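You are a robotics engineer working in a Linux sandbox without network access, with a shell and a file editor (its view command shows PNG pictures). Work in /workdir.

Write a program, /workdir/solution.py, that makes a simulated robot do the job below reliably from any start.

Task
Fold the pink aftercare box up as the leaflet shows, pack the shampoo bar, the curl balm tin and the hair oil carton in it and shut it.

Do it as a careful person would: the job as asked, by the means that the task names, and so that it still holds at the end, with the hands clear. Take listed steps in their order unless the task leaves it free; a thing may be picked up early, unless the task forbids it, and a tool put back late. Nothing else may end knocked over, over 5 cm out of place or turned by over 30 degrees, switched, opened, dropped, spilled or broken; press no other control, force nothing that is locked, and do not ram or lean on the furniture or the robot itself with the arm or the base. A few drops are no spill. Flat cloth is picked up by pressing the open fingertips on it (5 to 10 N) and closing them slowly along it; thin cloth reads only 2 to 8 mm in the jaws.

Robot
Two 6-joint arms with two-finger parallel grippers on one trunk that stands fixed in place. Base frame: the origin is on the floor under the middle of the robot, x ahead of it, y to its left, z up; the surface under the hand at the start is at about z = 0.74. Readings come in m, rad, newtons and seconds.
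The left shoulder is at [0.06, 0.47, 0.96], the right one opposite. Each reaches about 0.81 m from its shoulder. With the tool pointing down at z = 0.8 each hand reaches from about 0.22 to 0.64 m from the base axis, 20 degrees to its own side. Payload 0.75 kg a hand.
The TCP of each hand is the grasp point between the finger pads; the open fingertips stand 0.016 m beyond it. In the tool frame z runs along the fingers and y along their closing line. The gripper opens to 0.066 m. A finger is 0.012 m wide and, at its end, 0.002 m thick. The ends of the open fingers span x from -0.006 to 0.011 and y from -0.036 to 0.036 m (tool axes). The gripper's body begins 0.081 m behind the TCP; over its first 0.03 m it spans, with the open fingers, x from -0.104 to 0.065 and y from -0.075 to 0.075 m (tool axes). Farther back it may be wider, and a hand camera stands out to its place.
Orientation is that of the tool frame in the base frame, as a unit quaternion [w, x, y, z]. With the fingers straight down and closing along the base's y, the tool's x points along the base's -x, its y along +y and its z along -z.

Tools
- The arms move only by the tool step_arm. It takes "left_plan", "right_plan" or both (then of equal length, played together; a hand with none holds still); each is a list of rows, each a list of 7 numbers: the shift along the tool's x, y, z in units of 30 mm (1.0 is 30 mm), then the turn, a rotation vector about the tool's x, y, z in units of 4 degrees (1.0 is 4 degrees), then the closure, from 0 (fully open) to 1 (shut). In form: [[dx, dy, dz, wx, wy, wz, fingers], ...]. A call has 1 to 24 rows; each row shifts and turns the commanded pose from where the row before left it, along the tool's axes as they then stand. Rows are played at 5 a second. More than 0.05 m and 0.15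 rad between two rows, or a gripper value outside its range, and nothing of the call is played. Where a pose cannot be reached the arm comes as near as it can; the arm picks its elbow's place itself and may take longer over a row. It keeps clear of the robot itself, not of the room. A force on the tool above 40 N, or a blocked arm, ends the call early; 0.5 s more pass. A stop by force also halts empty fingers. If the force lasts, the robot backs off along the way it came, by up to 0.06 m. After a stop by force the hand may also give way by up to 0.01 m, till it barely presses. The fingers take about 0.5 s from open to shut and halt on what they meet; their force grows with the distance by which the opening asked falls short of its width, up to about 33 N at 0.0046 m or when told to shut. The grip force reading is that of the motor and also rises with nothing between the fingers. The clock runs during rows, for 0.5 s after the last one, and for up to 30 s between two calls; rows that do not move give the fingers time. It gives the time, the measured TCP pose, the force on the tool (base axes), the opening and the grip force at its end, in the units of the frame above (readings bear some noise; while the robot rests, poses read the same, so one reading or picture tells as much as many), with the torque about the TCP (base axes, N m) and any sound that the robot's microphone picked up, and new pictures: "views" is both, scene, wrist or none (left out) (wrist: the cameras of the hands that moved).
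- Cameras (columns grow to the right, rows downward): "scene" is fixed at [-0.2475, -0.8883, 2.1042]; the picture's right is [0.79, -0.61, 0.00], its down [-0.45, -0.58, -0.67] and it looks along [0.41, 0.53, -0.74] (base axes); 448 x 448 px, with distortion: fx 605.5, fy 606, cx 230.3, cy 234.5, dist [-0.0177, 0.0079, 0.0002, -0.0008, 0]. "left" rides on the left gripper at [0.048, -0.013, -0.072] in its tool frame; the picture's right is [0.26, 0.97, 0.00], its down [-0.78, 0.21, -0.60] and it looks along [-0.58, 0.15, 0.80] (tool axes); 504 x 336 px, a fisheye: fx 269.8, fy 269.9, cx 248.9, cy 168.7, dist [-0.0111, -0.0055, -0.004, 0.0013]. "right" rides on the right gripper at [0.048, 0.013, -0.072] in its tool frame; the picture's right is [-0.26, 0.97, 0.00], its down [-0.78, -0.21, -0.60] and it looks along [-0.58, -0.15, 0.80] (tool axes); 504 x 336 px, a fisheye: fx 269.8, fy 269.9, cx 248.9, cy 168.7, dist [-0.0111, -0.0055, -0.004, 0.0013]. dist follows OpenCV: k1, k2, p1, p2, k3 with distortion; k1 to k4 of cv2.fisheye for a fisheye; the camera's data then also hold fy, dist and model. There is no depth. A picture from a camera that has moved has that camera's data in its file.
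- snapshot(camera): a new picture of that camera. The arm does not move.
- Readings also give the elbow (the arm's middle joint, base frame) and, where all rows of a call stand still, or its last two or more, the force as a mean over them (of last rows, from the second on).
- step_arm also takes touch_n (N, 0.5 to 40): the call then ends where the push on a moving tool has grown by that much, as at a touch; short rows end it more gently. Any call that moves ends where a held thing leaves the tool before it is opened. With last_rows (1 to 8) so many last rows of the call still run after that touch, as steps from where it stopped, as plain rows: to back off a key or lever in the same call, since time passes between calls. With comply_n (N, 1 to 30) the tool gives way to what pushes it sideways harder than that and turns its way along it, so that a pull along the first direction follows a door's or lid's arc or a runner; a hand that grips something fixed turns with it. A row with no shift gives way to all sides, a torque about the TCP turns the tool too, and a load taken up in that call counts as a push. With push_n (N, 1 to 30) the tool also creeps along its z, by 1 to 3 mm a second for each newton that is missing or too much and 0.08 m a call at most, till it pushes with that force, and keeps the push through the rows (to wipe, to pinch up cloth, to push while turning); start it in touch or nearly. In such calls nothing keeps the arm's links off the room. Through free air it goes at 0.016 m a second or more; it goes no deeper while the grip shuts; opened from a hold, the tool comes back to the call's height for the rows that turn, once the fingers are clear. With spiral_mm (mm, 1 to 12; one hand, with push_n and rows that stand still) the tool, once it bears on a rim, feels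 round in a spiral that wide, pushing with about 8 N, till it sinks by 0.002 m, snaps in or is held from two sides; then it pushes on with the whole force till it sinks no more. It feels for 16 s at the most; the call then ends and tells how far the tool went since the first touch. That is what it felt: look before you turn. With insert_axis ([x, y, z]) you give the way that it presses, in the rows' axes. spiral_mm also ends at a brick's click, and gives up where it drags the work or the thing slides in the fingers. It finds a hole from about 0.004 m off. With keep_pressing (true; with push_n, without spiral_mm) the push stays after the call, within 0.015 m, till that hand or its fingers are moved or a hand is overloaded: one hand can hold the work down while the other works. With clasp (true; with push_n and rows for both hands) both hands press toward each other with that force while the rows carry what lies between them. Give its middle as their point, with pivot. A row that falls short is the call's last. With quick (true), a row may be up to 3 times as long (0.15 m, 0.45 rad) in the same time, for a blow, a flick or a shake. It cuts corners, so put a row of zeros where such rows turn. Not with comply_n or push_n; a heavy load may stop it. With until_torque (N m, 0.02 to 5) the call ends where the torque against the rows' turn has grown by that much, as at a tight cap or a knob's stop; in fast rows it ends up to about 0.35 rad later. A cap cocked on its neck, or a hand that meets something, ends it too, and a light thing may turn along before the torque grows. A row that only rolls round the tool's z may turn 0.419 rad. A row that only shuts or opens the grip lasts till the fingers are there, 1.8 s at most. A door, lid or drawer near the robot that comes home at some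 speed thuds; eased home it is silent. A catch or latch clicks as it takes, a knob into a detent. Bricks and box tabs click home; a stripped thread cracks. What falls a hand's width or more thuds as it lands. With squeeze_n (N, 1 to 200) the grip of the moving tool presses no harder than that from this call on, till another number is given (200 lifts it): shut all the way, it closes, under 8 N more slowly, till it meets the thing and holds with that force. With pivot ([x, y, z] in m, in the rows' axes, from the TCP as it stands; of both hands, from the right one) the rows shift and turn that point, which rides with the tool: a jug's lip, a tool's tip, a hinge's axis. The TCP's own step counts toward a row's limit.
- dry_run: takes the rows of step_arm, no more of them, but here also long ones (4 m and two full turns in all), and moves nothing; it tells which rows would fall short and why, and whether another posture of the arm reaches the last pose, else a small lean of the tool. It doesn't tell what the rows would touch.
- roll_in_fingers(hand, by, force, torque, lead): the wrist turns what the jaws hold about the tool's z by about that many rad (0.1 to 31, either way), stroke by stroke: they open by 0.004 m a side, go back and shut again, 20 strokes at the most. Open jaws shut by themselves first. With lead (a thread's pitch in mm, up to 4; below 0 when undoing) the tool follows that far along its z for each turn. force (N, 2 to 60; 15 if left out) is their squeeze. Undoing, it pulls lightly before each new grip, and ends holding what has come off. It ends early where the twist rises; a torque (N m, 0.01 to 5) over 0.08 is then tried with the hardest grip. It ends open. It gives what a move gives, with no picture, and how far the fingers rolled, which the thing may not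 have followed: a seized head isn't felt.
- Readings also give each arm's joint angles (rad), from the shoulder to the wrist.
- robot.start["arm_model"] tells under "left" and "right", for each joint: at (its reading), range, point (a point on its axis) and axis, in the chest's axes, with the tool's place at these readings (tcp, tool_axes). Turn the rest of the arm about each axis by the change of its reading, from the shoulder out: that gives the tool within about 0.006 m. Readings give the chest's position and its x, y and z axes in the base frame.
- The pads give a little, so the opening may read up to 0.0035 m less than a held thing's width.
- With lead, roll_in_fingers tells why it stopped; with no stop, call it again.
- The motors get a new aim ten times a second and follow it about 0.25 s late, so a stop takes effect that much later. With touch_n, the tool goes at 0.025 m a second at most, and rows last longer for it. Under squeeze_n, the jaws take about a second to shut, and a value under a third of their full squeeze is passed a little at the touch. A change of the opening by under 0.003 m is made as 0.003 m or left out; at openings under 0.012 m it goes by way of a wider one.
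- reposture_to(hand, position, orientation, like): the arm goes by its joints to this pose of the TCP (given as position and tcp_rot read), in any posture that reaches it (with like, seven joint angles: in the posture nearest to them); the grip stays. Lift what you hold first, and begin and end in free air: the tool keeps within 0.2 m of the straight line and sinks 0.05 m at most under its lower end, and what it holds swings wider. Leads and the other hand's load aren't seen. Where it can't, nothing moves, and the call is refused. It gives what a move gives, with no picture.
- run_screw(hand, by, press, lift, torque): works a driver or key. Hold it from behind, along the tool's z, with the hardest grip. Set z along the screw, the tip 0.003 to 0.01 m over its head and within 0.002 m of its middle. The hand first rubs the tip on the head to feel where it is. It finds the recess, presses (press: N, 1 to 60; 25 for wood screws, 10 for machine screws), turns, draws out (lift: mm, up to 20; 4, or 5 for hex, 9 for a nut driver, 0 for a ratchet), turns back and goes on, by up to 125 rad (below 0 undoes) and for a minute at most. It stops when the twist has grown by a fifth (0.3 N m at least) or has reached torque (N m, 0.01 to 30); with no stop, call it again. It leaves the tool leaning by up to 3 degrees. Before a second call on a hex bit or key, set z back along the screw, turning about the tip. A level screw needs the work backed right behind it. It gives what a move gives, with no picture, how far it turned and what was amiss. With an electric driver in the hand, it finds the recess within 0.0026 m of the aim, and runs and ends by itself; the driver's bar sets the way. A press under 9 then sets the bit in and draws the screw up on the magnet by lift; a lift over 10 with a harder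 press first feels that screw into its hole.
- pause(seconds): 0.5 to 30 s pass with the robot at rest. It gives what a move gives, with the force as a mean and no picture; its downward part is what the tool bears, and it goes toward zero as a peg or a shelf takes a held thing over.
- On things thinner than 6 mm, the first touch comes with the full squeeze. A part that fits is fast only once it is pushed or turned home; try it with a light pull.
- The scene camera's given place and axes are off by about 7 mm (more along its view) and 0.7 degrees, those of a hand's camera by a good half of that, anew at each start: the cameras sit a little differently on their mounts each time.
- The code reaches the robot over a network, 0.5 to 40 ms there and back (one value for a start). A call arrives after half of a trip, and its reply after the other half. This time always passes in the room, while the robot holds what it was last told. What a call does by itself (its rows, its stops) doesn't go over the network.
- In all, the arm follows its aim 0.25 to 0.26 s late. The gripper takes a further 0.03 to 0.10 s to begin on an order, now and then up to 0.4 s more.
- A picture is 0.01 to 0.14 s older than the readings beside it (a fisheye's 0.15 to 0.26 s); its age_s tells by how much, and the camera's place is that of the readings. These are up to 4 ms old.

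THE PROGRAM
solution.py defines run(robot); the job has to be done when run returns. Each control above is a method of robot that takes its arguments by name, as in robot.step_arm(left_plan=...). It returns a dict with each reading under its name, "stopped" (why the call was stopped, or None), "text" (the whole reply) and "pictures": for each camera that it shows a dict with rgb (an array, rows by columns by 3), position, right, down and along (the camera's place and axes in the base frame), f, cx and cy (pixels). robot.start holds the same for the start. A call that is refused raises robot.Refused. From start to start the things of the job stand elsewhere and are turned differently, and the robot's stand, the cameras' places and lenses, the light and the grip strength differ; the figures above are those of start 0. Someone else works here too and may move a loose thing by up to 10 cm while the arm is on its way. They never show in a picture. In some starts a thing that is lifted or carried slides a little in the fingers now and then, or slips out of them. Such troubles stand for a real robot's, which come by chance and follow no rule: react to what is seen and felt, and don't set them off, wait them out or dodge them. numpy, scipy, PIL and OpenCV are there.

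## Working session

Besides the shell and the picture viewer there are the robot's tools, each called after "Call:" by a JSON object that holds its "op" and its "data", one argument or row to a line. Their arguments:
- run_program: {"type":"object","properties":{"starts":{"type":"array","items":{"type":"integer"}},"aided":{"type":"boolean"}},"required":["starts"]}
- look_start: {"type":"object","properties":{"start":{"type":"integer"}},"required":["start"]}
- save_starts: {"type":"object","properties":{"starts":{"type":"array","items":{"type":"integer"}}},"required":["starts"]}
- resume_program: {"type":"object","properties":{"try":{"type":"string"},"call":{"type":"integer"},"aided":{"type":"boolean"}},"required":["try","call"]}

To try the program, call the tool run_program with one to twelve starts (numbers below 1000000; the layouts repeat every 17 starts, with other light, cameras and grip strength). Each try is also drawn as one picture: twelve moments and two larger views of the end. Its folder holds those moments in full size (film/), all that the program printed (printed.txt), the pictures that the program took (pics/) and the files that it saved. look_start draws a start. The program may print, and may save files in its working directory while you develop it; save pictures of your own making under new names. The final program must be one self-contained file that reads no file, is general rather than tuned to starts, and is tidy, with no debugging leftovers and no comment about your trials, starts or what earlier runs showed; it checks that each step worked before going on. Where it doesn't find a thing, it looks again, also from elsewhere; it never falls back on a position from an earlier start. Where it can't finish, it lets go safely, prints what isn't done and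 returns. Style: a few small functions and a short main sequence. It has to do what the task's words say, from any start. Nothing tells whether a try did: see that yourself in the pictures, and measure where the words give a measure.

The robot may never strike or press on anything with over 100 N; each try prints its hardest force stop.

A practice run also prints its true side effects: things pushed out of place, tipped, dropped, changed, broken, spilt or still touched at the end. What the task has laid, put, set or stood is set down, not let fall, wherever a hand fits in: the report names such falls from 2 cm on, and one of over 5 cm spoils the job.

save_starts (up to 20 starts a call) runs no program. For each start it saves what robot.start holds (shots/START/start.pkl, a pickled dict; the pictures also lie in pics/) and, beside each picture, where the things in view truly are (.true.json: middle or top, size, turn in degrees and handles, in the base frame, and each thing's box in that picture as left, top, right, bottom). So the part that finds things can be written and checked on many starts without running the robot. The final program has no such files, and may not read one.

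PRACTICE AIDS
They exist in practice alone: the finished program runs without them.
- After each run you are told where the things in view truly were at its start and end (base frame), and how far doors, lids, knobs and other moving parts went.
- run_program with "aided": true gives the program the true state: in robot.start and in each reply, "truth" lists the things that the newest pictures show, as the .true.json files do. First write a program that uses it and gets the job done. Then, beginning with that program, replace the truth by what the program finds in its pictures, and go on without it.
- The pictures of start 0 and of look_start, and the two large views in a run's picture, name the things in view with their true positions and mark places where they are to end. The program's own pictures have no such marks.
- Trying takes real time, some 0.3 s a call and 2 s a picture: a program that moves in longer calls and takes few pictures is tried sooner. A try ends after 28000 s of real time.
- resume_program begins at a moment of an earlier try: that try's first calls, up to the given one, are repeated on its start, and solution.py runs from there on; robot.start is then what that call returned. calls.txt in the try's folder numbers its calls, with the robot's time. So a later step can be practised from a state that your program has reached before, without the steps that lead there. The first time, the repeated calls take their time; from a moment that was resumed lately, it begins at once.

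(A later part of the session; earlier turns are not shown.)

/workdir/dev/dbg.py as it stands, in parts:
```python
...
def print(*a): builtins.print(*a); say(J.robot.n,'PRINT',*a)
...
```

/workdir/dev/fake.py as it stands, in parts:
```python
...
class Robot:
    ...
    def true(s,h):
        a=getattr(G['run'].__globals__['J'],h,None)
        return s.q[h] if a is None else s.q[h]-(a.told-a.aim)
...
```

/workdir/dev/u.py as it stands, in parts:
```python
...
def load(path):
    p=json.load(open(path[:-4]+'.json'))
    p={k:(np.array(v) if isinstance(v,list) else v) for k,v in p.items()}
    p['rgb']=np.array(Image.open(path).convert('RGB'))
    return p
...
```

```bash
cd /workdir/dev && cat dbg.py mk.sh fake.py
```

```text
import pickle,os,time,builtins,traceback
np.set_printoptions(precision=3, suppress=True, linewidth=200)
FAKE=os.environ.get('FAKE'); VERB=0; RESUME=None
LOG=open('log.txt','w'); J=None; LOOKS=[]; STATES={}; TRUE={}; LAST={}; T0=time.time()
SHORT={n:''.join(w[0] for w in n.split())+(n.split()[-1][1] if n in('lid','left side','right side') else '') for n in HINGES}
def say(*a): builtins.print(*a,file=LOG,flush=True)
def print(*a): builtins.print(*a); say(J.robot.n,'PRINT',*a)
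def tr(r): return {t['name'][19:] if t['name'].startswith('pink') else t['name']:t for t in r.get('truth',[])}
def ang(r):
    T=tr(r); o=[]
    if '' in T: t=T['']; o.append('(%d %d %d y%.0f t%.0f)'%(*np.round((np.array(t['centre'])-[0,0,.741])/MM),t['yaw'],t['tilt']))
    return ' '.join(o+['%s:%.0f'%(SHORT[n],T[n]['now']) for n in HINGES if n in T and abs(T[n]['now']-LAST.get(n,0))>1.5 and not LAST.update({n:T[n]['now']})])
def log(tag,a,level=0):
    B=np.linalg.inv(J.box.panel('base')); T=B@a.tip(); A=B@a.tip(a.aim)
    say(' '*(2+level)+str(J.robot.n),a.name[0],tag,'%d,%d,%d'%tuple((T[:3,3]/MM).round()),'e%.0f,%.0f,%.0f'%tuple((T-A)[:3,3]/MM),'w',round(a.opening/MM,1),'g',a.reply[a.name+'_gripper_force'],'F%.0f,%.0f,%.0f'%tuple(B[:3,:3]@a.force),ang(a.reply))
def log_score(score,r,c):
    s=score.copy(); s[max(r-20,0):r+20,max(c-20,0):c+20]=0; say('   ring %.2f %.2f'%(score.max(),s.max()))
def log_good(name,spot,seen):
    t=TRUE.get(name); b=TRUE.get(''); o=''
    if seen is not None:
        p=apply(np.linalg.inv(J.box.panel('base')),[*seen[:2],0])[:2]/MM; o='box frame %d %d %d'%(*p,(seen[2]-J.box.yaw)%180)
        if t and b: o+=' true %d %d z%d %d tilt %d'%(*(rz(-b['yaw'])@(np.array(t['centre'])-b['centre'])/MM),(t['yaw']-b['yaw'])%180,t['tilt'])
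    say(J.robot.n,'GOOD',name,o)
class Count:
    def __init__(s,r,n): s.r=r; s.n=n; s.start=r.start; s.Refused=r.Refused; s.peak=0; s.t=0
    def __getattr__(s,k):
        def f(**kw):
            s.n+=1; r=getattr(s.r,k)(**kw); s.t=r['time_s']; TRUE.update(tr(r))
            s.peak=max(s.peak,*[np.linalg.norm(r[h+'_ft_force']) for h in ('left','right')])
            if r.get('stopped'): say(s.n,'STOP',r['stopped'][:110])
            for key in r:
                if not key.startswith(('stopped','text','time','left','right','chest','truth','pictures','arm_model')): say(s.n,'KEY',key,r[key])
            return r
        return f
def pack_view(v): return dict(hand=v.arm.name,errors=v.arm.errors,mount=v.arm.mount,q=v.q,opening=v.opening,centre=v.centre,picture={**v.picture,'rgb':cv2.imencode('.png',v.picture['rgb'])[1]})
def keep(kind,views,**more):
    with open('looks.pkl','ab') as f: pickle.dump(dict(kind=kind,n=J.robot.n,views=[pack_view(v) for v in views],truth=dict(TRUE),**more),f)
def state(b): return b.x,b.y,b.yaw,dict(b.fold)
def checkpoint():
    STATES[J.robot.n]=pickle.dumps(dict(box=state(J.box),rest=(J.focus,J.first_y,J.spots,J.stage,J.gauge),arms=[{k:v for k,v in a.__dict__.items() if k not in('robot','reply')} for a in (J.left,J.right)]))
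    pickle.dump(STATES,open('states.pkl','wb'))
_view=View.__init__
def _v(s,arm,centre):
    s.picture,s.centre=arm.reply['pictures'].get(arm.name),centre
    if not FAKE: _view(s,arm,centre)
View.__init__=_v
_fit=fit_box
def fit_box(views,box,names):
    before=state(box); t=time.time(); q=1 if FAKE else _fit(views,box,names); o=''
    if not FAKE: keep('box',views,before=before,after=state(box),names=list(names))
    if '' in TRUE and not FAKE:
        b=TRUE['']; d=np.array([(box.x-b['centre'][0])/MM,(box.y-b['centre'][1])/MM,box.yaw-b['yaw']])
        if J.gauge is None: J.gauge=d
        o='err %.0f %.0f %.1f'%tuple(d-J.gauge)
    say(J.robot.n,'LOOK t%d q%.2f (%d %d %.0f)'%(J.robot.t,q,box.x/MM,box.y/MM,box.yaw),o,*['%s:%.0f'%(SHORT[n],box.fold[n])+('[%.0f]'%TRUE[n]['now'] if n in TRUE and abs(TRUE[n]['now']-box.fold[n])>2.5 and not FAKE else '') for n in HINGES if abs(box.fold[n]-before[3][n])>2.5 or n in names and len(names)<7 or n in TRUE and abs(TRUE[n]['now']-box.fold[n])>2.5 and not FAKE],'peak %.0f'%J.robot.peak); J.robot.peak=0
    checkpoint(); return q
_cal=calibrate
def calibrate(arm,box,pairs,spread):
    if FAKE: return 0
    e=_cal(arm,box,pairs,spread); keep('cal',[v for v,_ in pairs],after=state(box))
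    say(J.robot.n,'CAL',arm.name,len(pairs),round(e,2),np.degrees(arm.offset).round(1),(arm.errors[6:12]/MM).round(1),np.degrees(arm.errors[12:]).round(1),'(%d %d %.0f)'%(box.x/MM,box.y/MM,box.yaw)); return e
_good=find_good
def find_good(view,name,centre,half):
    if FAKE: return J.spots[name]*[1,1,0] if np.size(J.spots.get(name))==3 and abs(J.spots[name][2]-.75)<.05 else np.array([*TRUE[name]['centre'][:2],TRUE[name]['yaw']])
    keep('good',[view],name=name,centre=centre,half=half,after=state(J.box)); return _good(view,name,centre,half)
if FAKE:
    def pair_roughly(view,box): box.x,box.y,box.yaw=*TRUE['']['centre'][:2],TRUE['']['yaw']; return True
_job=Job.__init__
def _j(s,robot):
    global J; J=s; n=0; s.robot=Count(robot,0); s.gauge=None; s.stage=0; TRUE.update(tr(robot.start))
    if RESUME and robot.start['time_s']>1:
        d,n=[(d,n) for d,n in RESUME if abs(float([l for l in open('/workdir/runs/%s/calls.txt'%d) if l.split()[0].rstrip('.:')==str(n)][0].split()[1].rstrip('s:'))-robot.start['time_s'])<900][0] if len(RESUME)>1 else RESUME[0]
        S=pickle.loads(pickle.load(open('/workdir/runs/%s/states.pkl'%d,'rb'))[n]); s.robot.n=n
        s.left,s.right=Arm.__new__(Arm),Arm.__new__(Arm)
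        for a,D in zip((s.left,s.right),S['arms']): a.__dict__.update(D); a.robot=s.robot; a.correct(a.errors); a.read(robot.start)
        s.box=Box(*S['box'][:3]); s.box.fold=S['box'][3]; s.focus,s.first_y,s.spots,s.stage,s.gauge=S['rest']
    else: _job(s,s.robot)
Job.__init__=_j
def staged(i,f):
    def g(job):
        if i<job.stage or i>UPTO: return
        job.stage=i; checkpoint(); say(job.robot.n,'STAGE',f.__name__,'t%d real %d'%(job.robot.t,time.time()-T0))
        try: f(job)
        except Exception as e:
            if not isinstance(e,Mishap): say(traceback.format_exc())
            raise
    return g
UPTO=9
STEPS=[staged(i,f) for i,f in enumerate(STEPS)]
#!/bin/sh
# usage: mk.sh 'UPTO=2; RESUME=[("060_start7",123)]'
cd /workdir/dev; cat p1_arm.py p2_box.py p3_see.py p4_job.py dbg.py > ../solution.py; printf '%s\n' "$1" >> ../solution.py; python3 -m py_compile ../solution.py
# kinematic stand-in for the robot: checks that a program runs and stays in reach.  usage: fake.py [start] [json of folds/pose]
import sys,pickle,os,json,numpy as np,runpy,glob,copy
from scipy.spatial.transform import Rotation
sys.path.insert(0,'/workdir/dev'); import clear
os.environ['FAKE']='1'; D='/tmp/fake'+sys.argv[1]; os.makedirs(D,exist_ok=True); os.chdir(D)
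G=runpy.run_path('/workdir/solution.py')
class Robot:
    class Refused(Exception): pass
    def __init__(s,seed,box=None,fold={}):
        s.start=pickle.load(open(f'/workdir/shots/{seed}/start.pkl','rb'))
        s.arms={h:G['Arm'](s,h) for h in('left','right')}; s.w={h:.066 for h in s.arms}; s.t=0; s.n=0; s.worst={}
        s.cmd={h:a.chain(a.q)[0] for h,a in s.arms.items()}; s.q={h:a.q.copy() for h,a in s.arms.items()}
        T=list({t['name']:t for f in glob.glob(f'/workdir/shots/{seed}/pics/*.true.json') for t in json.load(open(f))['things']}.values())
        s.truth=[t for t in T if isinstance(t,dict)]
        s.leaf=[clear.skin([(x,y,z) for x in(-210,210) for y,z in((-96,0),(96,0),(38,265))],8)@G['rz'](t['yaw']).T+[t['centre'][0]*1000,t['centre'][1]*1000,740] for t in s.truth if abs(t.get('size',[0])[0]-.42)<.01]; s.leaf or print('no leaflet')
        if box:
            for t in s.truth:
                if t['name']=='pink aftercare box': t['centre'][:2]=box[:2]; t['yaw']=box[2]
        s.truth=[t for t in s.truth if t['name'][19:] not in fold]+[dict(name='pink aftercare box '+k,now=v) for k,v in fold.items()]
        s.start['truth']=s.truth
    def ik(s,h,T,q):
        a=s.arms[h]; q,m=a.solve(G['frame'](T[:3,:3],G['apply'](T,G['TIP'])),q)
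        if m>.006: print('call',s.n,h,'falls short by',round(m,3))
        return q
    def held(s,h):
        for f,_ in __import__('traceback').walk_stack(None):
            if f.f_code.co_name=='put_in': return G['GOODS'][f.f_locals['name']][0][1]/1000
        return 0
    def true(s,h):
        a=getattr(G['run'].__globals__['J'],h,None)
        return s.q[h] if a is None else s.q[h]-(a.told-a.aim)
    def check(s):
        J=G['run'].__globals__['J']
        if J is None: return
        H={h:clear.hand(getattr(J,h),s.true(h),s.w[h]) for h in s.q}
        d=clear.near(H['left'],H['right']) if np.linalg.norm(H['left']['rail'][0]-H['right']['rail'][0])<450 else (999,)
        if d[0]<s.worst.get('hands',(35,))[0]: s.worst['hands']=d
        for h in s.moved:
            body={k:v for k,v in H[h].items() if k[0]!='f'}
            if min(v[:,2].min() for v in body.values())<940:
                d=clear.near(body,clear.panels(J.box))
                if d[0]<s.worst.get(h,(12,))[0]: s.worst[h]=d
            if s.leaf and max(v[:,0].max() for v in H[h].values())>480:
                d=clear.near(H[h],{'leaf':s.leaf[0]})
                if d[0]<s.worst.get(h+' leaf',(25,))[0]: s.worst[h+' leaf']=d
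            x=min(v[v[:,2]<950,0].min(initial=999) for k,v in H[h].items() if k!='fore')
            if x<s.worst.get(h+' x',(175,))[0]: s.worst[h+' x']=(x,)
    def reply(s,views=None,cams=()):
        if s.worst: print('call',s.n+1,[f.name for f in __import__('traceback').extract_stack() if 'solution' in f.filename][2:-3],{k:(round(v[0]),*v[1:]) for k,v in s.worst.items()}); s.worst={}
        s.n+=1; r=dict(stopped=None,text='',time_s=s.t,truth=s.truth,pictures={})
        for h,a in s.arms.items():
            T=a.chain(s.true(h))[0]; x,y,z,w=Rotation.from_matrix(T[:3,:3]).as_quat()
            r.update({h+'_position':T[:3,3].tolist(),h+'_tcp_rot':[w,x,y,z],h+'_ft_force':(-getattr(getattr(G['run'].__globals__['J'],h,None),'push',np.zeros(3))).tolist(),h+'_mean force':[0,0,0],h+'_wrist_torque':[0,0,0],h+'_width':s.w[h],h+'_gripper_force':0,h+'_joint angles':np.insert(s.true(h),2,0).tolist()})
        return r
    def step_arm(s,left_plan=None,right_plan=None,views=None,**o):
        bad=set(o)-{'touch_n','last_rows','comply_n','push_n','keep_pressing','squeeze_n','quick','pivot'}; assert not bad,bad
        if left_plan and right_plan: assert len(left_plan)==len(right_plan)
        for h,plan in(('left',left_plan),('right',right_plan)):
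            if plan is None: continue
            assert 1<=len(plan)<=24,len(plan); json.dumps(plan)
            for row in plan:
                assert np.linalg.norm(row[:3])*.03<=.05 and np.radians(np.linalg.norm(row[3:6])*4)<=.15 and 0<=row[6]<=1,row
                s.cmd[h]=s.cmd[h]@G['frame'](G['rotv'](np.radians(np.array(row[3:6])*4)),np.array(row[:3])*.03)
                s.q[h]=s.ik(h,s.cmd[h],s.q[h]); s.w[h]=max((1-row[6])*.066,s.held(h)); s.moved=[h]
                if any(row[:6]): s.check()
        s.t+=.5+.2*len(left_plan or right_plan)
        return s.reply()
    def reposture_to(s,hand,position,orientation,like):
        w,x,y,z=orientation; s.cmd[hand]=G['frame'](Rotation.from_quat([x,y,z,w]).as_matrix(),position)
        q0=s.q[hand]; q1=s.ik(hand,s.cmd[hand],np.delete(like,2)); s.moved=[hand]
        for k in np.linspace(0,1,8): s.q[hand]=q0+k*(q1-q0); s.check()
        s.t+=3; return s.reply()
    def snapshot(s,camera): return s.reply()
    def pause(s,seconds): s.t+=seconds; return s.reply()
if __name__=='__main__':
    r=Robot(int(sys.argv[1]) if len(sys.argv)>1 else 7,*(eval(sys.argv[2]) if len(sys.argv)>2 else ()))
    G['run'](r); print('ok',r.n,'calls',round(r.t),'s')
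```

```bash
cd /workdir/dev && cat v.py u.py film.py lg clear.py srch.py flatfit.py; ls ../runs | tail -5; ls ../shots; for i in 0 7 14; do python3 -c "
import json,glob
for f in sorted(glob.glob('../shots/$i/pics/*.true.json')):
    d=json.load(open(f)); print(f,[t.get('name') for t in (d if isinstance(d,list) else d.get('things',[]))])
"; done
```

```text
# offline vision harness
import sys,pickle,numpy as np,glob,json,time,copy
sys.path.insert(0,'/workdir/dev')
from u import sheet
exec(''.join(open('/workdir/dev/'+f).read() for f in('p1_arm.py','p2_box.py','p3_see.py')))
np.set_printoptions(precision=3,suppress=True,linewidth=200)
class R0:
    def __init__(s,n=7): s.start=pickle.load(open(f'/workdir/shots/{n}/start.pkl','rb'))
def draw(view,poses,scale=2,pink=False):
    im=view.rgb.astype(np.uint8) if not pink else np.dstack([(view.pink*200+30).clip(0,255).astype(np.uint8)]*3)
    im=im.copy(); im[view.known<.5]=im[view.known<.5]//2+np.uint8([0,0,60])
    im=cv2.resize(im,None,fx=scale,fy=scale,interpolation=cv2.INTER_CUBIC)
    for u,v in view.pixels(BLANK.contour(poses)[2]): cv2.circle(im,(int((u+.5)*scale),int((v+.5)*scale)),1,(0,200,0),-1)
    return im[::-1,::-1].copy()
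def log_score(score,r,c):
    global SC
    s=score.copy(); s[max(r-20,0):r+20,max(c-20,0):c+20]=0; SC=(round(float(score.max()),2),round(float(s.max()),2))
import json, numpy as np, cv2, glob, os, pickle
from PIL import Image
from scipy.spatial.transform import Rotation as Rot
np.set_printoptions(precision=4,suppress=True,linewidth=200)
def load(path):
    p=json.load(open(path[:-4]+'.json'))
    p={k:(np.array(v) if isinstance(v,list) else v) for k,v in p.items()}
    p['rgb']=np.array(Image.open(path).convert('RGB'))
    return p
def camR(p):
    R=np.c_[p['right'],p['down'],p['along']]; U,_,V=np.linalg.svd(R); return U@V
def projc(p,c):
    c=np.asarray(c,float); k=p['dist']
    if p['model']=='fisheye':
        r=np.hypot(c[...,0],c[...,1])+1e-12; t=np.arctan2(r,c[...,2]); t2=t*t
        s=t*(1+t2*(k[0]+t2*(k[1]+t2*(k[2]+t2*k[3]))))/r
        x,y=c[...,0]*s,c[...,1]*s
    else:
        x,y=c[...,0]/c[...,2],c[...,1]/c[...,2]; r2=x*x+y*y; s=1+r2*(k[0]+r2*(k[1]+r2*k[4]))
        x,y=x*s+2*k[2]*x*y+k[3]*(r2+2*x*x), y*s+k[2]*(r2+2*y*y)+2*k[3]*x*y
    return np.stack([p['f']*x+p['cx'],p['fy']*y+p['cy']],-1)
def proj(p,X): return projc(p,(np.asarray(X)-p['position'])@camR(p))
def rz(a): return Rot.from_euler('z',a,degrees=True).as_matrix()
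def ry(a): return Rot.from_euler('y',a,degrees=True).as_matrix()
def rx(a): return Rot.from_euler('x',a,degrees=True).as_matrix()
def truth(s):
    th={}
    for c in ['scene','left','right']:
        for t in json.load(open(f'/workdir/shots/{s}/pics/000_{c}.true.json'))['things']: th[t['name'].replace('pink aftercare ','')]=t
    return th
def rectify(p,c,yaw,xr,yr,res,z=0.743):
    xs=np.arange(xr[1],xr[0],-res); ys=np.arange(yr[1],yr[0],-res)
    X,Y=np.meshgrid(xs,ys,indexing='ij')
    P=np.stack([X,Y,0*X],-1)@rz(yaw).T+[c[0],c[1],z]
    uv=proj(p,P).astype(np.float32)
    return cv2.remap(p['rgb'],uv[...,0],uv[...,1],cv2.INTER_CUBIC)
def sheet(ims,cols,path='/tmp/a.png'):
    ims=[Image.fromarray(i) if isinstance(i,np.ndarray) else i for i in ims]
    w=max(i.width for i in ims); h=max(i.height for i in ims)
    W=Image.new('RGB',(w*cols,h*((len(ims)+cols-1)//cols)))
    for k,i in enumerate(ims): W.paste(i,(w*(k%cols),h*(k//cols)))
    W.save(path)
import sys
from u import *
# usage: film.py run [crop]  : sheet of the logged pictures
d=sorted(glob.glob('/workdir/runs/*'))[-1] if len(sys.argv)<2 or sys.argv[1]=='-' else glob.glob('/workdir/runs/'+sys.argv[1]+'*')[-1]
L=pickle.load(open(d+'/log.pkl','rb')); ims=[]
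sel=[int(a) for a in sys.argv[2:]] or range(len(L))
for i in sel:
    for c,p in L[i]['pictures'].items():
        if c=='scene':
            t=[t for t in L[i].get('truth',[]) if t['name']=='pink aftercare box']
            uv=proj(p,np.array(t[0]['centre'] if t else [.38,.1,.74])+[0,0,.04]); r=.2*p['f']/np.linalg.norm(p['position']-[.38,.1,.74])
            im=Image.fromarray(p['rgb']).resize((504,336),Image.LANCZOS,box=tuple(np.clip([uv[0]-r*1.2,uv[1]-r*.8,uv[0]+r*1.2,uv[1]+r*.8],0,448)))
        else: im=Image.fromarray(np.rot90(p['rgb'],2))
        im=np.array(im); cv2.putText(im,str(i),(5,20),0,.7,(0,255,0),2); ims.append(im)
sheet(ims,3 if len(ims)<10 else 4)
cat $(ls -d /workdir/runs/* | tail -1)/log.txt
# design-time clearance model (mm in tool axes about the fingertip midpoint; b = distance behind the tips)
import numpy as np
from scipy.spatial import cKDTree, ConvexHull
def skin(V,step=5):
    V=np.array(V,float); out=[]
    for s in ConvexHull(V).simplices:
        a,b,c=V[s]; n=int(max(np.linalg.norm(a-b),np.linalg.norm(a-c),np.linalg.norm(b-c))/step)+1
        i,j=np.mgrid[0:n+1,0:n+1]; m=i+j<=n; out.append(a+np.outer(i[m]/n,b-a)+np.outer(j[m]/n,c-a))
    P=np.concatenate(out); return P[np.unique(np.round(P/(step*.6)),axis=0,return_index=True)[1]]
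def cube(x,y,b): return [(i-3.4,j,-k) for i in x for j in y for k in b]
PARTS={'rail':skin(cube((-32,32),(-75,75),(97,113))),'wrist':skin(cube((-32,32),(-36,36),(113,240)),8),
 'd405':skin([(x-3.4,y,-b) for y in(-22,22) for x,b in((-102,112),(-63,129),(-112,133),(-73,152),(-30,130),(-30,165),(-85,160))]),
 'eye':skin(cube((33,65),(-27,27),(85,115)))}
FING=skin([(x-3.4,y,-b) for xs,ys,b in(((-1.6,8.4),(0,2),0),((-14,15.6),(3.5,17),36),((-28,25),(8,42),97)) for x in xs for y in ys],3)
def hand(arm,q,w):
    T=arm.tip(q); o={k:v for k,v in PARTS.items()}
    o['f+']=FING+[0,w*500,0]; o['f-']=(FING+[0,w*500,0])*[1,-1,1]
    o={k:v@T[:3,:3].T+T[:3,3]*1000 for k,v in o.items()}
    pts=arm.chain(q+arm.offset)[1]*1000; a,b=pts[3],pts[4]; a=b+(a-b)/np.linalg.norm(a-b)*300 if np.linalg.norm(a-b)>1 else pts[2]
    d=(b-a)/np.linalg.norm(b-a); e=np.cross(d,[0,0,1]); e/=np.linalg.norm(e); f=np.cross(d,e)
    o['fore']=np.array([a+(b-a)*s+36*(np.cos(t)*e+np.sin(t)*f) for s in np.linspace(0,1.08,30) for t in np.arange(12)*np.pi/6])
    return o
def near(A,B):
    nb=list(B); P=np.concatenate([B[k] for k in nb]); idx=np.repeat(np.arange(len(nb)),[len(B[k]) for k in nb]); t=cKDTree(P); best=(999,'','')
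    for k,v in A.items():
        d,i=t.query(v,distance_upper_bound=min(best[0],80))
        if d.min()<best[0]: best=(d.min(),k,nb[idx[i[d.argmin()]]])
    return best
OUT={'right side':[(81.5,-73.2),(130.8,-73.2),(130.8,73.2),(81.5,73.2)],'right back ear':[(84.5,73.2),(128.8,73.2),(128.9,110),(119.6,130),(84.5,130)],
'right front ear':[(84.5,-73.2),(128.8,-73.2),(127.6,-115),(118,-133.5),(84.5,-133.5)],'right lid wing':[(77,131.1),(91.7,136.4),(104.7,151.2),(118.4,176),(118.4,246.5),(77,262.5)],
'front wall':[(-82.7,-76.5),(82.7,-76.5),(82.7,-125.7),(-82.7,-125.7)],'wall top':[(-80,-125.7),(80,-125.7),(80,-132.6),(-80,-132.6)],'inner wall':[(-78.7,-132.6),(78.7,-132.6),(76,-179.1),(61,-182),(-61,-182),(-76,-179.1)],
'back wall':[(-81.8,76.5),(81.8,76.5),(81.8,125.7),(-81.8,125.7)],'lid':[(-77,125.7),(77,125.7),(77,268.6),(-77,268.6)],'lid flap':[(-72.8,268.6),(72.8,268.6),(61,309.5),(-61,309.5)]}
for k in list(OUT):
    if k.startswith('right'): OUT[k.replace('right','left')]=[(-x,y) for x,y in OUT[k]]
SK={k:skin([(x,y,z) for x,y in v for z in(0,3)],3) for k,v in OUT.items()}
def panels(box,names=None):
    o={}
    for k in names or SK:
        T=box.panel(k); o[k]=SK[k]@T[:3,:3].T+T[:3,3]*1000
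    return o
# helpers for pose searches
import sys,pickle,numpy as np,runpy,itertools
sys.path.insert(0,'/workdir/dev'); import clear
src=''.join(open('/workdir/dev/'+f).read() for f in('p1_arm.py','p2_box.py','p3_see.py','p4_job.py')); exec(src)
class R0:
    def __init__(s,n=7): s.start=pickle.load(open(f'/workdir/shots/{n}/start.pkl','rb'))
rb=R0(); LA,RA=Arm(rb,'left'),Arm(rb,'right')
class JJ: pass
job=JJ()
def setbox(x,y,yaw=0,**f):
    job.box=Box(x,y,yaw)
    for k,v in f.items():
        for n in HINGES:
            if n.replace(' ','_')==k or k=='ears' and n.endswith('ear') or k=='sides' and n.endswith('side') or k=='wings' and n.endswith('wing'): job.box.fold[n]=v
    return job.box
def hand(arm,T,w):
    q=arm.posture([T],.05)
    return None if q is None else (clear.hand(arm,q[0],w),q[0])
def body(H): return {k:v for k,v in H.items() if k[0]!='f' or k=='fore'}
def xmin(H): return min(v[:,0].min() for k,v in H.items() if k!='fore')
import json,glob
def things(n):
    o={}
    for f in glob.glob(f'/workdir/shots/{n}/pics/*.true.json'):
        T=json.load(open(f)); T=T['things'] if isinstance(T,dict) and 'things' in T else T
        o.update({t['name']:t for t in T if isinstance(t,dict)})
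    return o
def leaflet(t):
    R=rz(t['yaw']); V=[(x,y,z) for x in(-210,210) for y,z in((-96,0),(96,0),(38,265))]
    return {'leaflet':clear.skin(V,8)@R.T+[t['centre'][0]*1000,t['centre'][1]*1000,740]}
def wingpose(b,name,a,slant,roll,out=33,y=238):
    up=-1 if 'right' in name else 1
    return b.crease(name)@frame(ry(-a)@rx(90*up)@ry(slant)@rz(roll)@DOWN,ry(-a)@np.array([out,-up*(y-197),0])*MM)
from u import *
from scipy.optimize import least_squares
# half outline (x>=0), counter-clockwise, mm
HALF=np.array([(0,-177),(27,-177),(28,-181),(61,-181),(62,-177),(76,-177),(76,-133),(80,-133),(80,-76),(84,-76),(84,-133),(118,-133),(129,-115),(129,-73),(131,-73),(131,73),(129,73),(129,110),(118,128),(84,128),(84,76),(80,76),(80,126),(77,126),(77,130),(92,136),(105,151),(116,177),(116,247),(77,262),(77,269),(70,269),(60,309),(0,309)],float)
def outline(H): return np.r_[H,H[::-1][1:-1]*[-1,1]]
def samples(H,step=3):
    O=outline(H); P=[];N=[];I=[]
    for i in range(len(O)):
        a,b=O[i],O[(i+1)%len(O)]; L=np.linalg.norm(b-a)
        if L<10: continue
        d=(b-a)/L
        for t in np.arange(3,L-2,step): P.append(a+d*t); N.append([d[1],-d[0]]); I.append((i,t/L))
    return np.array(P)/1000,np.array(N),np.array(I)
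def feat(rgb):
    f=rgb.astype(np.float32); return f[...,0],f[...,0]-f[...,1]
def samp(im,uv): return cv2.remap(im,uv[...,0].astype(np.float32),uv[...,1].astype(np.float32),cv2.INTER_LINEAR,borderMode=cv2.BORDER_REPLICATE)
def fit(p,R,t,H=HALF,ranges=(30,20,12,6,3,3)):
    # R,t: camera in box frame (z=0 table)
    P,N,I=samples(H); red,pk=feat(p['rgb'])
    dark=cv2.dilate(cv2.morphologyEx((red<50).astype(np.uint8),cv2.MORPH_OPEN,np.ones((5,5))),np.ones((7,7))).astype(np.float32)
    for rg in ranges:
        facing=((t[:2]-P)*N).sum(1)>0
        X=np.c_[P,np.where(facing,0,.003)]
        uv=projc(p,(X-t)@R); tg=projc(p,(X+np.c_[-N[:,1],N[:,0],0*N[:,0]]*1e-4-t)@R)-uv
        n=np.c_[-tg[:,1],tg[:,0]]; n/=np.linalg.norm(n,axis=1)[:,None]
        o=projc(p,(X+np.c_[N,0*N[:,0]]*1e-4-t)@R)-uv; n*=np.sign((o*n).sum(1))[:,None]
        s=np.arange(-rg-2,rg+2.1,.5); G=uv[:,None]+s[None,:,None]*n[:,None]
        v=samp(red,G); k=samp(pk,G); dk=samp(dark,G)
        g=(v[:,:-4]-v[:,4:])*(k[:,:-4]>15)*(dk[:,2:-2]<.1); j=g[:,1:-1].argmax(1)+1; r=np.arange(len(j))
        a,b,c=g[r,j-1],g[r,j],g[r,j+1]; off=s[j+2]+.5*np.clip(.5*(a-c)/np.minimum(a-2*b+c,-1e-6),-1,1)
        ok=(b>30)&(uv[:,0]>3)&(uv[:,0]<500)&(uv[:,1]>3)&(uv[:,1]<332)&(samp(dark,uv[:,None])[:,0]<.1)
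        m=uv+off[:,None]*n
        def res(x): return ((projc(p,(X[ok]-t-x[:3])@(Rot.from_rotvec(x[3:]).as_matrix()@R))-m[ok])*n[ok]).sum(1)
        so=least_squares(res,np.zeros(6),loss='cauchy',f_scale=max(.5,rg/6),x_scale=[.2]*3+[1]*3)
        t=t+so.x[:3]; R=Rot.from_rotvec(so.x[3:]).as_matrix()@R
    return R,t,np.median(np.abs(so.fun)),ok.sum()
def rect(p,R,t,res=.0005,z=.003):
    xs=np.arange(.15,-.15,-res); ys=np.arange(.33,-.2,-res); X,Y=np.meshgrid(xs,ys,indexing='ij')
    uv=projc(p,(np.stack([X,Y,0*X+z],-1)-t)@R).astype(np.float32)
    return cv2.remap(p['rgb'],uv[...,0],uv[...,1],cv2.INTER_CUBIC)
def boxpose(s):
    th=truth(s); c=np.array(th['box']['centre']); A=[];B=[]
    loc={'box lid':(0,.1971),'box inner wall':(0,-.1567),'box back wall':(0,.1012),'box front wall':(0,-.1013),'box left side':(-.1063,0),'box right side':(.1063,0),'box':(0,0),'box left back ear':(-.106,.1005),'box right back ear':(.106,.1005),'box left front ear':(-.106,-.1028),'box right front ear':(.106,-.1028)}
    for k,v in loc.items():
        if k in th: A.append(v);B.append(th[k]['centre'][:2])
    A=np.array(A);B=np.array(B); a=A-A.mean(0);b=B-B.mean(0)
    yaw=np.degrees(np.arctan2((a[:,0]*b[:,1]-a[:,1]*b[:,0]).sum(),(a*b).sum())); 
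    return rz(yaw),np.r_[B.mean(0)-rz(yaw)[:2,:2]@A.mean(0),.74]
if __name__=='__main__':
    out={}
    for s in (7,1):
        L=pickle.load(open(f'../runs/003_start{s}/log.pkl','rb')); Rb,tb=boxpose(s); out[s]=[]; ims=[]
        for h,pc,Rc,g,r in L:
            if not r.get('pictures') or g>0: continue
            p=r['pictures'][h]; R0=camR(p); t0=p['position']
            R,t,e,n=fit(p,Rb.T@R0,Rb.T@(t0-tb))
            Rw=Rb@R; tw=Rb@t+tb; dR=Rw@R0.T; tcp=np.array(r[h+'_position'])
            print(s,h[0],tcp.round(2),'dtcp',(1000*(dR@(tcp-t0)+tw-tcp)).round(1),'drot',np.degrees(Rot.from_matrix(dR).as_rotvec()).round(1),round(e,2),n)
            out[s].append((h,r,Rw,tw,e)); ims.append(rect(p,R,t))
        A=np.array(ims).astype(np.float32); A[A[...,0]<50]=np.nan
        M=np.nan_to_num(np.nanmedian(A,0)).astype(np.uint8); Image.fromarray(M).save(f'/tmp/flat{s}.png')
    pickle.dump(out,open('/tmp/cal.pkl','wb'))
054_start7
055_start7
056_start7
057_start7
058_start7
0
1
10
11
12
13
14
15
16
2
3
4
5
6
7
8
9
../shots/0/pics/000_left.true.json ['pink aftercare box', 'shampoo bar', 'pink aftercare box inside', 'curl balm tin', 'hair oil carton', 'goods tray', 'pink aftercare box left back ear', 'pink aftercare box left side', 'pink aftercare box left front ear', 'pink aftercare box left lid wing', 'pink aftercare box back wall', 'pink aftercare box inner wall', 'pink aftercare box wall top', 'pink aftercare box lid', 'pink aftercare box front wall', 'pink aftercare box right back ear']
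../shots/0/pics/000_right.true.json ['pink aftercare box', 'shampoo bar', 'pink aftercare box inside', 'curl balm tin', 'hair oil carton', 'goods tray', 'pink aftercare box left back ear', 'pink aftercare box left side', 'pink aftercare box left front ear', 'pink aftercare box left lid wing', 'pink aftercare box back wall', 'pink aftercare box inner wall', 'pink aftercare box wall top', 'pink aftercare box lid', 'pink aftercare box front wall', 'pink aftercare box right back ear']
../shots/0/pics/000_scene.true.json ['pink aftercare box', 'shampoo bar', 'pink aftercare box inside', 'curl balm tin', 'hair oil carton', 'goods tray', 'pink aftercare box left back ear', 'pink aftercare box left side', 'pink aftercare box left front ear', 'pink aftercare box left lid wing', 'pink aftercare box back wall', 'pink aftercare box inner wall', 'pink aftercare box wall top', 'pink aftercare box lid', 'pink aftercare box front wall', 'pink aftercare box right back ear']
../shots/7/pics/000_left.true.json ['pink aftercare box', 'shampoo bar', 'pink aftercare box inside', 'curl balm tin', 'hair oil carton', 'pink aftercare box left side', 'pink aftercare box back wall', 'pink aftercare box left back ear', 'pink aftercare box front wall', 'pink aftercare box right side', 'pink aftercare box left front ear', 'pink aftercare box wall top', 'pink aftercare box right back ear', 'goods tray', 'pink aftercare box inner wall', 'pink aftercare box right front ear']
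../shots/7/pics/000_right.true.json ['pink aftercare box', 'shampoo bar', 'pink aftercare box inside', 'curl balm tin', 'hair oil carton', 'pink aftercare box left side', 'pink aftercare box back wall', 'pink aftercare box left back ear', 'pink aftercare box front wall', 'pink aftercare box right side', 'pink aftercare box left front ear', 'pink aftercare box wall top', 'pink aftercare box right back ear', 'goods tray', 'pink aftercare box inner wall', 'pink aftercare box right front ear']
../shots/7/pics/000_scene.true.json ['pink aftercare box', 'shampoo bar', 'pink aftercare box inside', 'curl balm tin', 'hair oil carton', 'pink aftercare box left side', 'pink aftercare box back wall', 'pink aftercare box left back ear', 'pink aftercare box front wall', 'pink aftercare box right side', 'pink aftercare box left front ear', 'pink aftercare box wall top', 'pink aftercare box right back ear', 'goods tray', 'pink aftercare box inner wall', 'pink aftercare box right front ear']
../shots/14/pics/000_left.true.json ['pink aftercare box', 'shampoo bar', 'pink aftercare box inside', 'curl balm tin', 'hair oil carton', 'pink aftercare box left side', 'pink aftercare box left front ear', 'pink aftercare box front wall', 'pink aftercare box wall top', 'pink aftercare box inner wall', 'goods tray', 'pink aftercare box left back ear', 'pink aftercare box back wall', 'pink aftercare box right side', 'pink aftercare box right front ear', 'pink aftercare box right back ear']
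../shots/14/pics/000_right.true.json ['pink aftercare box', 'shampoo bar', 'pink aftercare box inside', 'curl balm tin', 'hair oil carton', 'pink aftercare box left side', 'pink aftercare box left front ear', 'pink aftercare box front wall', 'pink aftercare box wall top', 'pink aftercare box inner wall', 'goods tray', 'pink aftercare box left back ear', 'pink aftercare box back wall', 'pink aftercare box right side', 'pink aftercare box right front ear', 'pink aftercare box right back ear']
../shots/14/pics/000_scene.true.json ['pink aftercare box', 'shampoo bar', 'pink aftercare box inside', 'curl balm tin', 'hair oil carton', 'pink aftercare box left side', 'pink aftercare box left front ear', 'pink aftercare box front wall', 'pink aftercare box wall top', 'pink aftercare box inner wall', 'goods tray', 'pink aftercare box left back ear', 'pink aftercare box back wall', 'pink aftercare box right side', 'pink aftercare box right front ear', 'pink aftercare box right back ear']
```

View /workdir/start0/pics/000_scene.png

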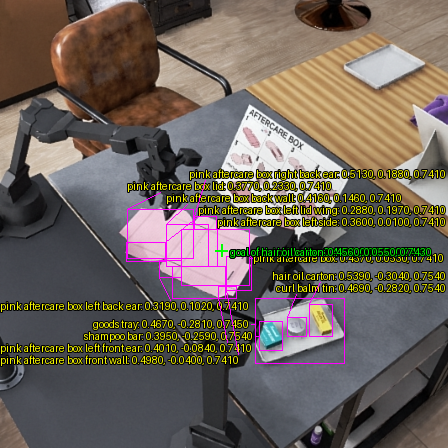

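```bash
cd /workdir && ls runs/058_start7 runs/003_start7; grep -il leaflet runs/058_start7/* runs/003_start7/* start0/pics/* shots/*/pics/*.json 2>/dev/null | head; python3 - <<'E'
import json,glob
for n in range(17):
    o={}
    for f in glob.glob(f'/workdir/shots/{n}/pics/*.true.json'):
        d=json.load(open(f)); o.update({t['name']:t for t in d['things']})
    b=o['pink aftercare box']
    print(n,[round(v,3) for v in b['centre'][:2]],round(b['yaw']),[(k,[round(x,2) for x in v['centre']],round(v.get('yaw',0))) for k,v in o.items() if not k.startswith('pink')])
E
```

```text
runs/003_start7:
calls.txt
film
film.png
log.pkl
pics
printed.txt
solution.py

runs/058_start7:
calls.txt
film
film.png
log.pkl
log.txt
pics
printed.txt
solution.py
0 [0.457, 0.053] 24 [('shampoo bar', [0.4, -0.26, 0.75], -103), ('curl balm tin', [0.47, -0.28, 0.75], -115), ('hair oil carton', [0.54, -0.3, 0.75], -110), ('goods tray', [0.47, -0.28, 0.74], -107)]
1 [0.371, 0.029] 13 [('shampoo bar', [0.29, -0.33, 0.75], -64), ('curl balm tin', [0.36, -0.3, 0.75], -76), ('hair oil carton', [0.43, -0.28, 0.75], -71)]
2 [0.447, 0.147] -11 [('shampoo bar', [0.53, -0.17, 0.75], 98), ('curl balm tin', [0.45, -0.18, 0.75], 86), ('hair oil carton', [0.37, -0.19, 0.75], 91), ('goods tray', [0.45, -0.18, 0.74], 94)]
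3 [0.437, -0.007] -6 [('shampoo bar', [0.5, -0.28, 0.75], 124), ('curl balm tin', [0.43, -0.33, 0.75], 112), ('hair oil carton', [0.36, -0.36, 0.75], 117), ('goods tray', [0.43, -0.32, 0.74], 120)]
4 [0.422, 0.079] 31 [('shampoo bar', [0.41, -0.23, 0.75], -167), ('curl balm tin', [0.42, -0.31, 0.75], -179), ('hair oil carton', [0.43, -0.38, 0.75], -174), ('goods tray', [0.42, -0.3, 0.74], -171)]
5 [0.388, 0.106] -8 [('shampoo bar', [0.38, -0.15, 0.75], -147), ('curl balm tin', [0.42, -0.22, 0.75], -159), ('hair oil carton', [0.46, -0.29, 0.75], -154), ('goods tray', [0.42, -0.22, 0.74], -151)]
6 [0.47, 0.101] -11 [('shampoo bar', [0.53, -0.24, 0.75], 75), ('curl balm tin', [0.46, -0.21, 0.75], 63), ('hair oil carton', [0.39, -0.19, 0.75], 68), ('goods tray', [0.46, -0.21, 0.74], 71)]
7 [0.379, 0.065] 5 [('shampoo bar', [0.49, -0.27, 0.75], 107), ('curl balm tin', [0.41, -0.29, 0.75], 95), ('hair oil carton', [0.34, -0.3, 0.75], 100), ('goods tray', [0.42, -0.28, 0.74], 103)]
8 [0.477, 0.137] 24 [('shampoo bar', [0.51, -0.22, 0.75], 86), ('curl balm tin', [0.43, -0.21, 0.75], 74), ('hair oil carton', [0.36, -0.2, 0.75], 79), ('goods tray', [0.44, -0.21, 0.74], 82)]
9 [0.495, 0.214] -8 [('shampoo bar', [0.45, -0.11, 0.75], -70), ('curl balm tin', [0.52, -0.09, 0.75], -82), ('hair oil carton', [0.59, -0.07, 0.75], -77), ('goods tray', [0.52, -0.09, 0.74], -74)]
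10 [0.441, 0.227] -9 [('shampoo bar', [0.44, -0.06, 0.75], 108), ('curl balm tin', [0.37, -0.08, 0.75], 96), ('hair oil carton', [0.3, -0.09, 0.75], 101), ('goods tray', [0.37, -0.07, 0.74], 104)]
11 [0.423, 0.181] 24 [('shampoo bar', [0.48, -0.13, 0.75], 108), ('curl balm tin', [0.4, -0.15, 0.75], 96), ('hair oil carton', [0.33, -0.17, 0.75], 101), ('goods tray', [0.41, -0.15, 0.74], 104)]
12 [0.43, 0.19] -2 [('shampoo bar', [0.33, -0.16, 0.75], -97), ('curl balm tin', [0.41, -0.17, 0.75], -109), ('hair oil carton', [0.48, -0.19, 0.75], -104), ('goods tray', [0.41, -0.17, 0.74], -101)]
13 [0.388, 0.112] -11 [('shampoo bar', [0.49, -0.23, 0.75], 117), ('curl balm tin', [0.41, -0.26, 0.75], 105), ('hair oil carton', [0.35, -0.28, 0.75], 110), ('goods tray', [0.42, -0.25, 0.74], 113)]
14 [0.381, 0.161] 21 [('shampoo bar', [0.42, -0.14, 0.75], 163), ('curl balm tin', [0.4, -0.21, 0.75], 151), ('hair oil carton', [0.37, -0.28, 0.75], 156), ('goods tray', [0.4, -0.21, 0.74], 159)]
15 [0.446, 0.118] -6 [('shampoo bar', [0.41, -0.13, 0.75], 167), ('curl balm tin', [0.38, -0.21, 0.75], 155), ('hair oil carton', [0.36, -0.28, 0.75], 160), ('goods tray', [0.38, -0.2, 0.74], 163)]
16 [0.406, 0.212] -2 [('shampoo bar', [0.45, -0.13, 0.75], 93), ('curl balm tin', [0.37, -0.12, 0.75], 81), ('hair oil carton', [0.3, -0.12, 0.75], 86)]
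```

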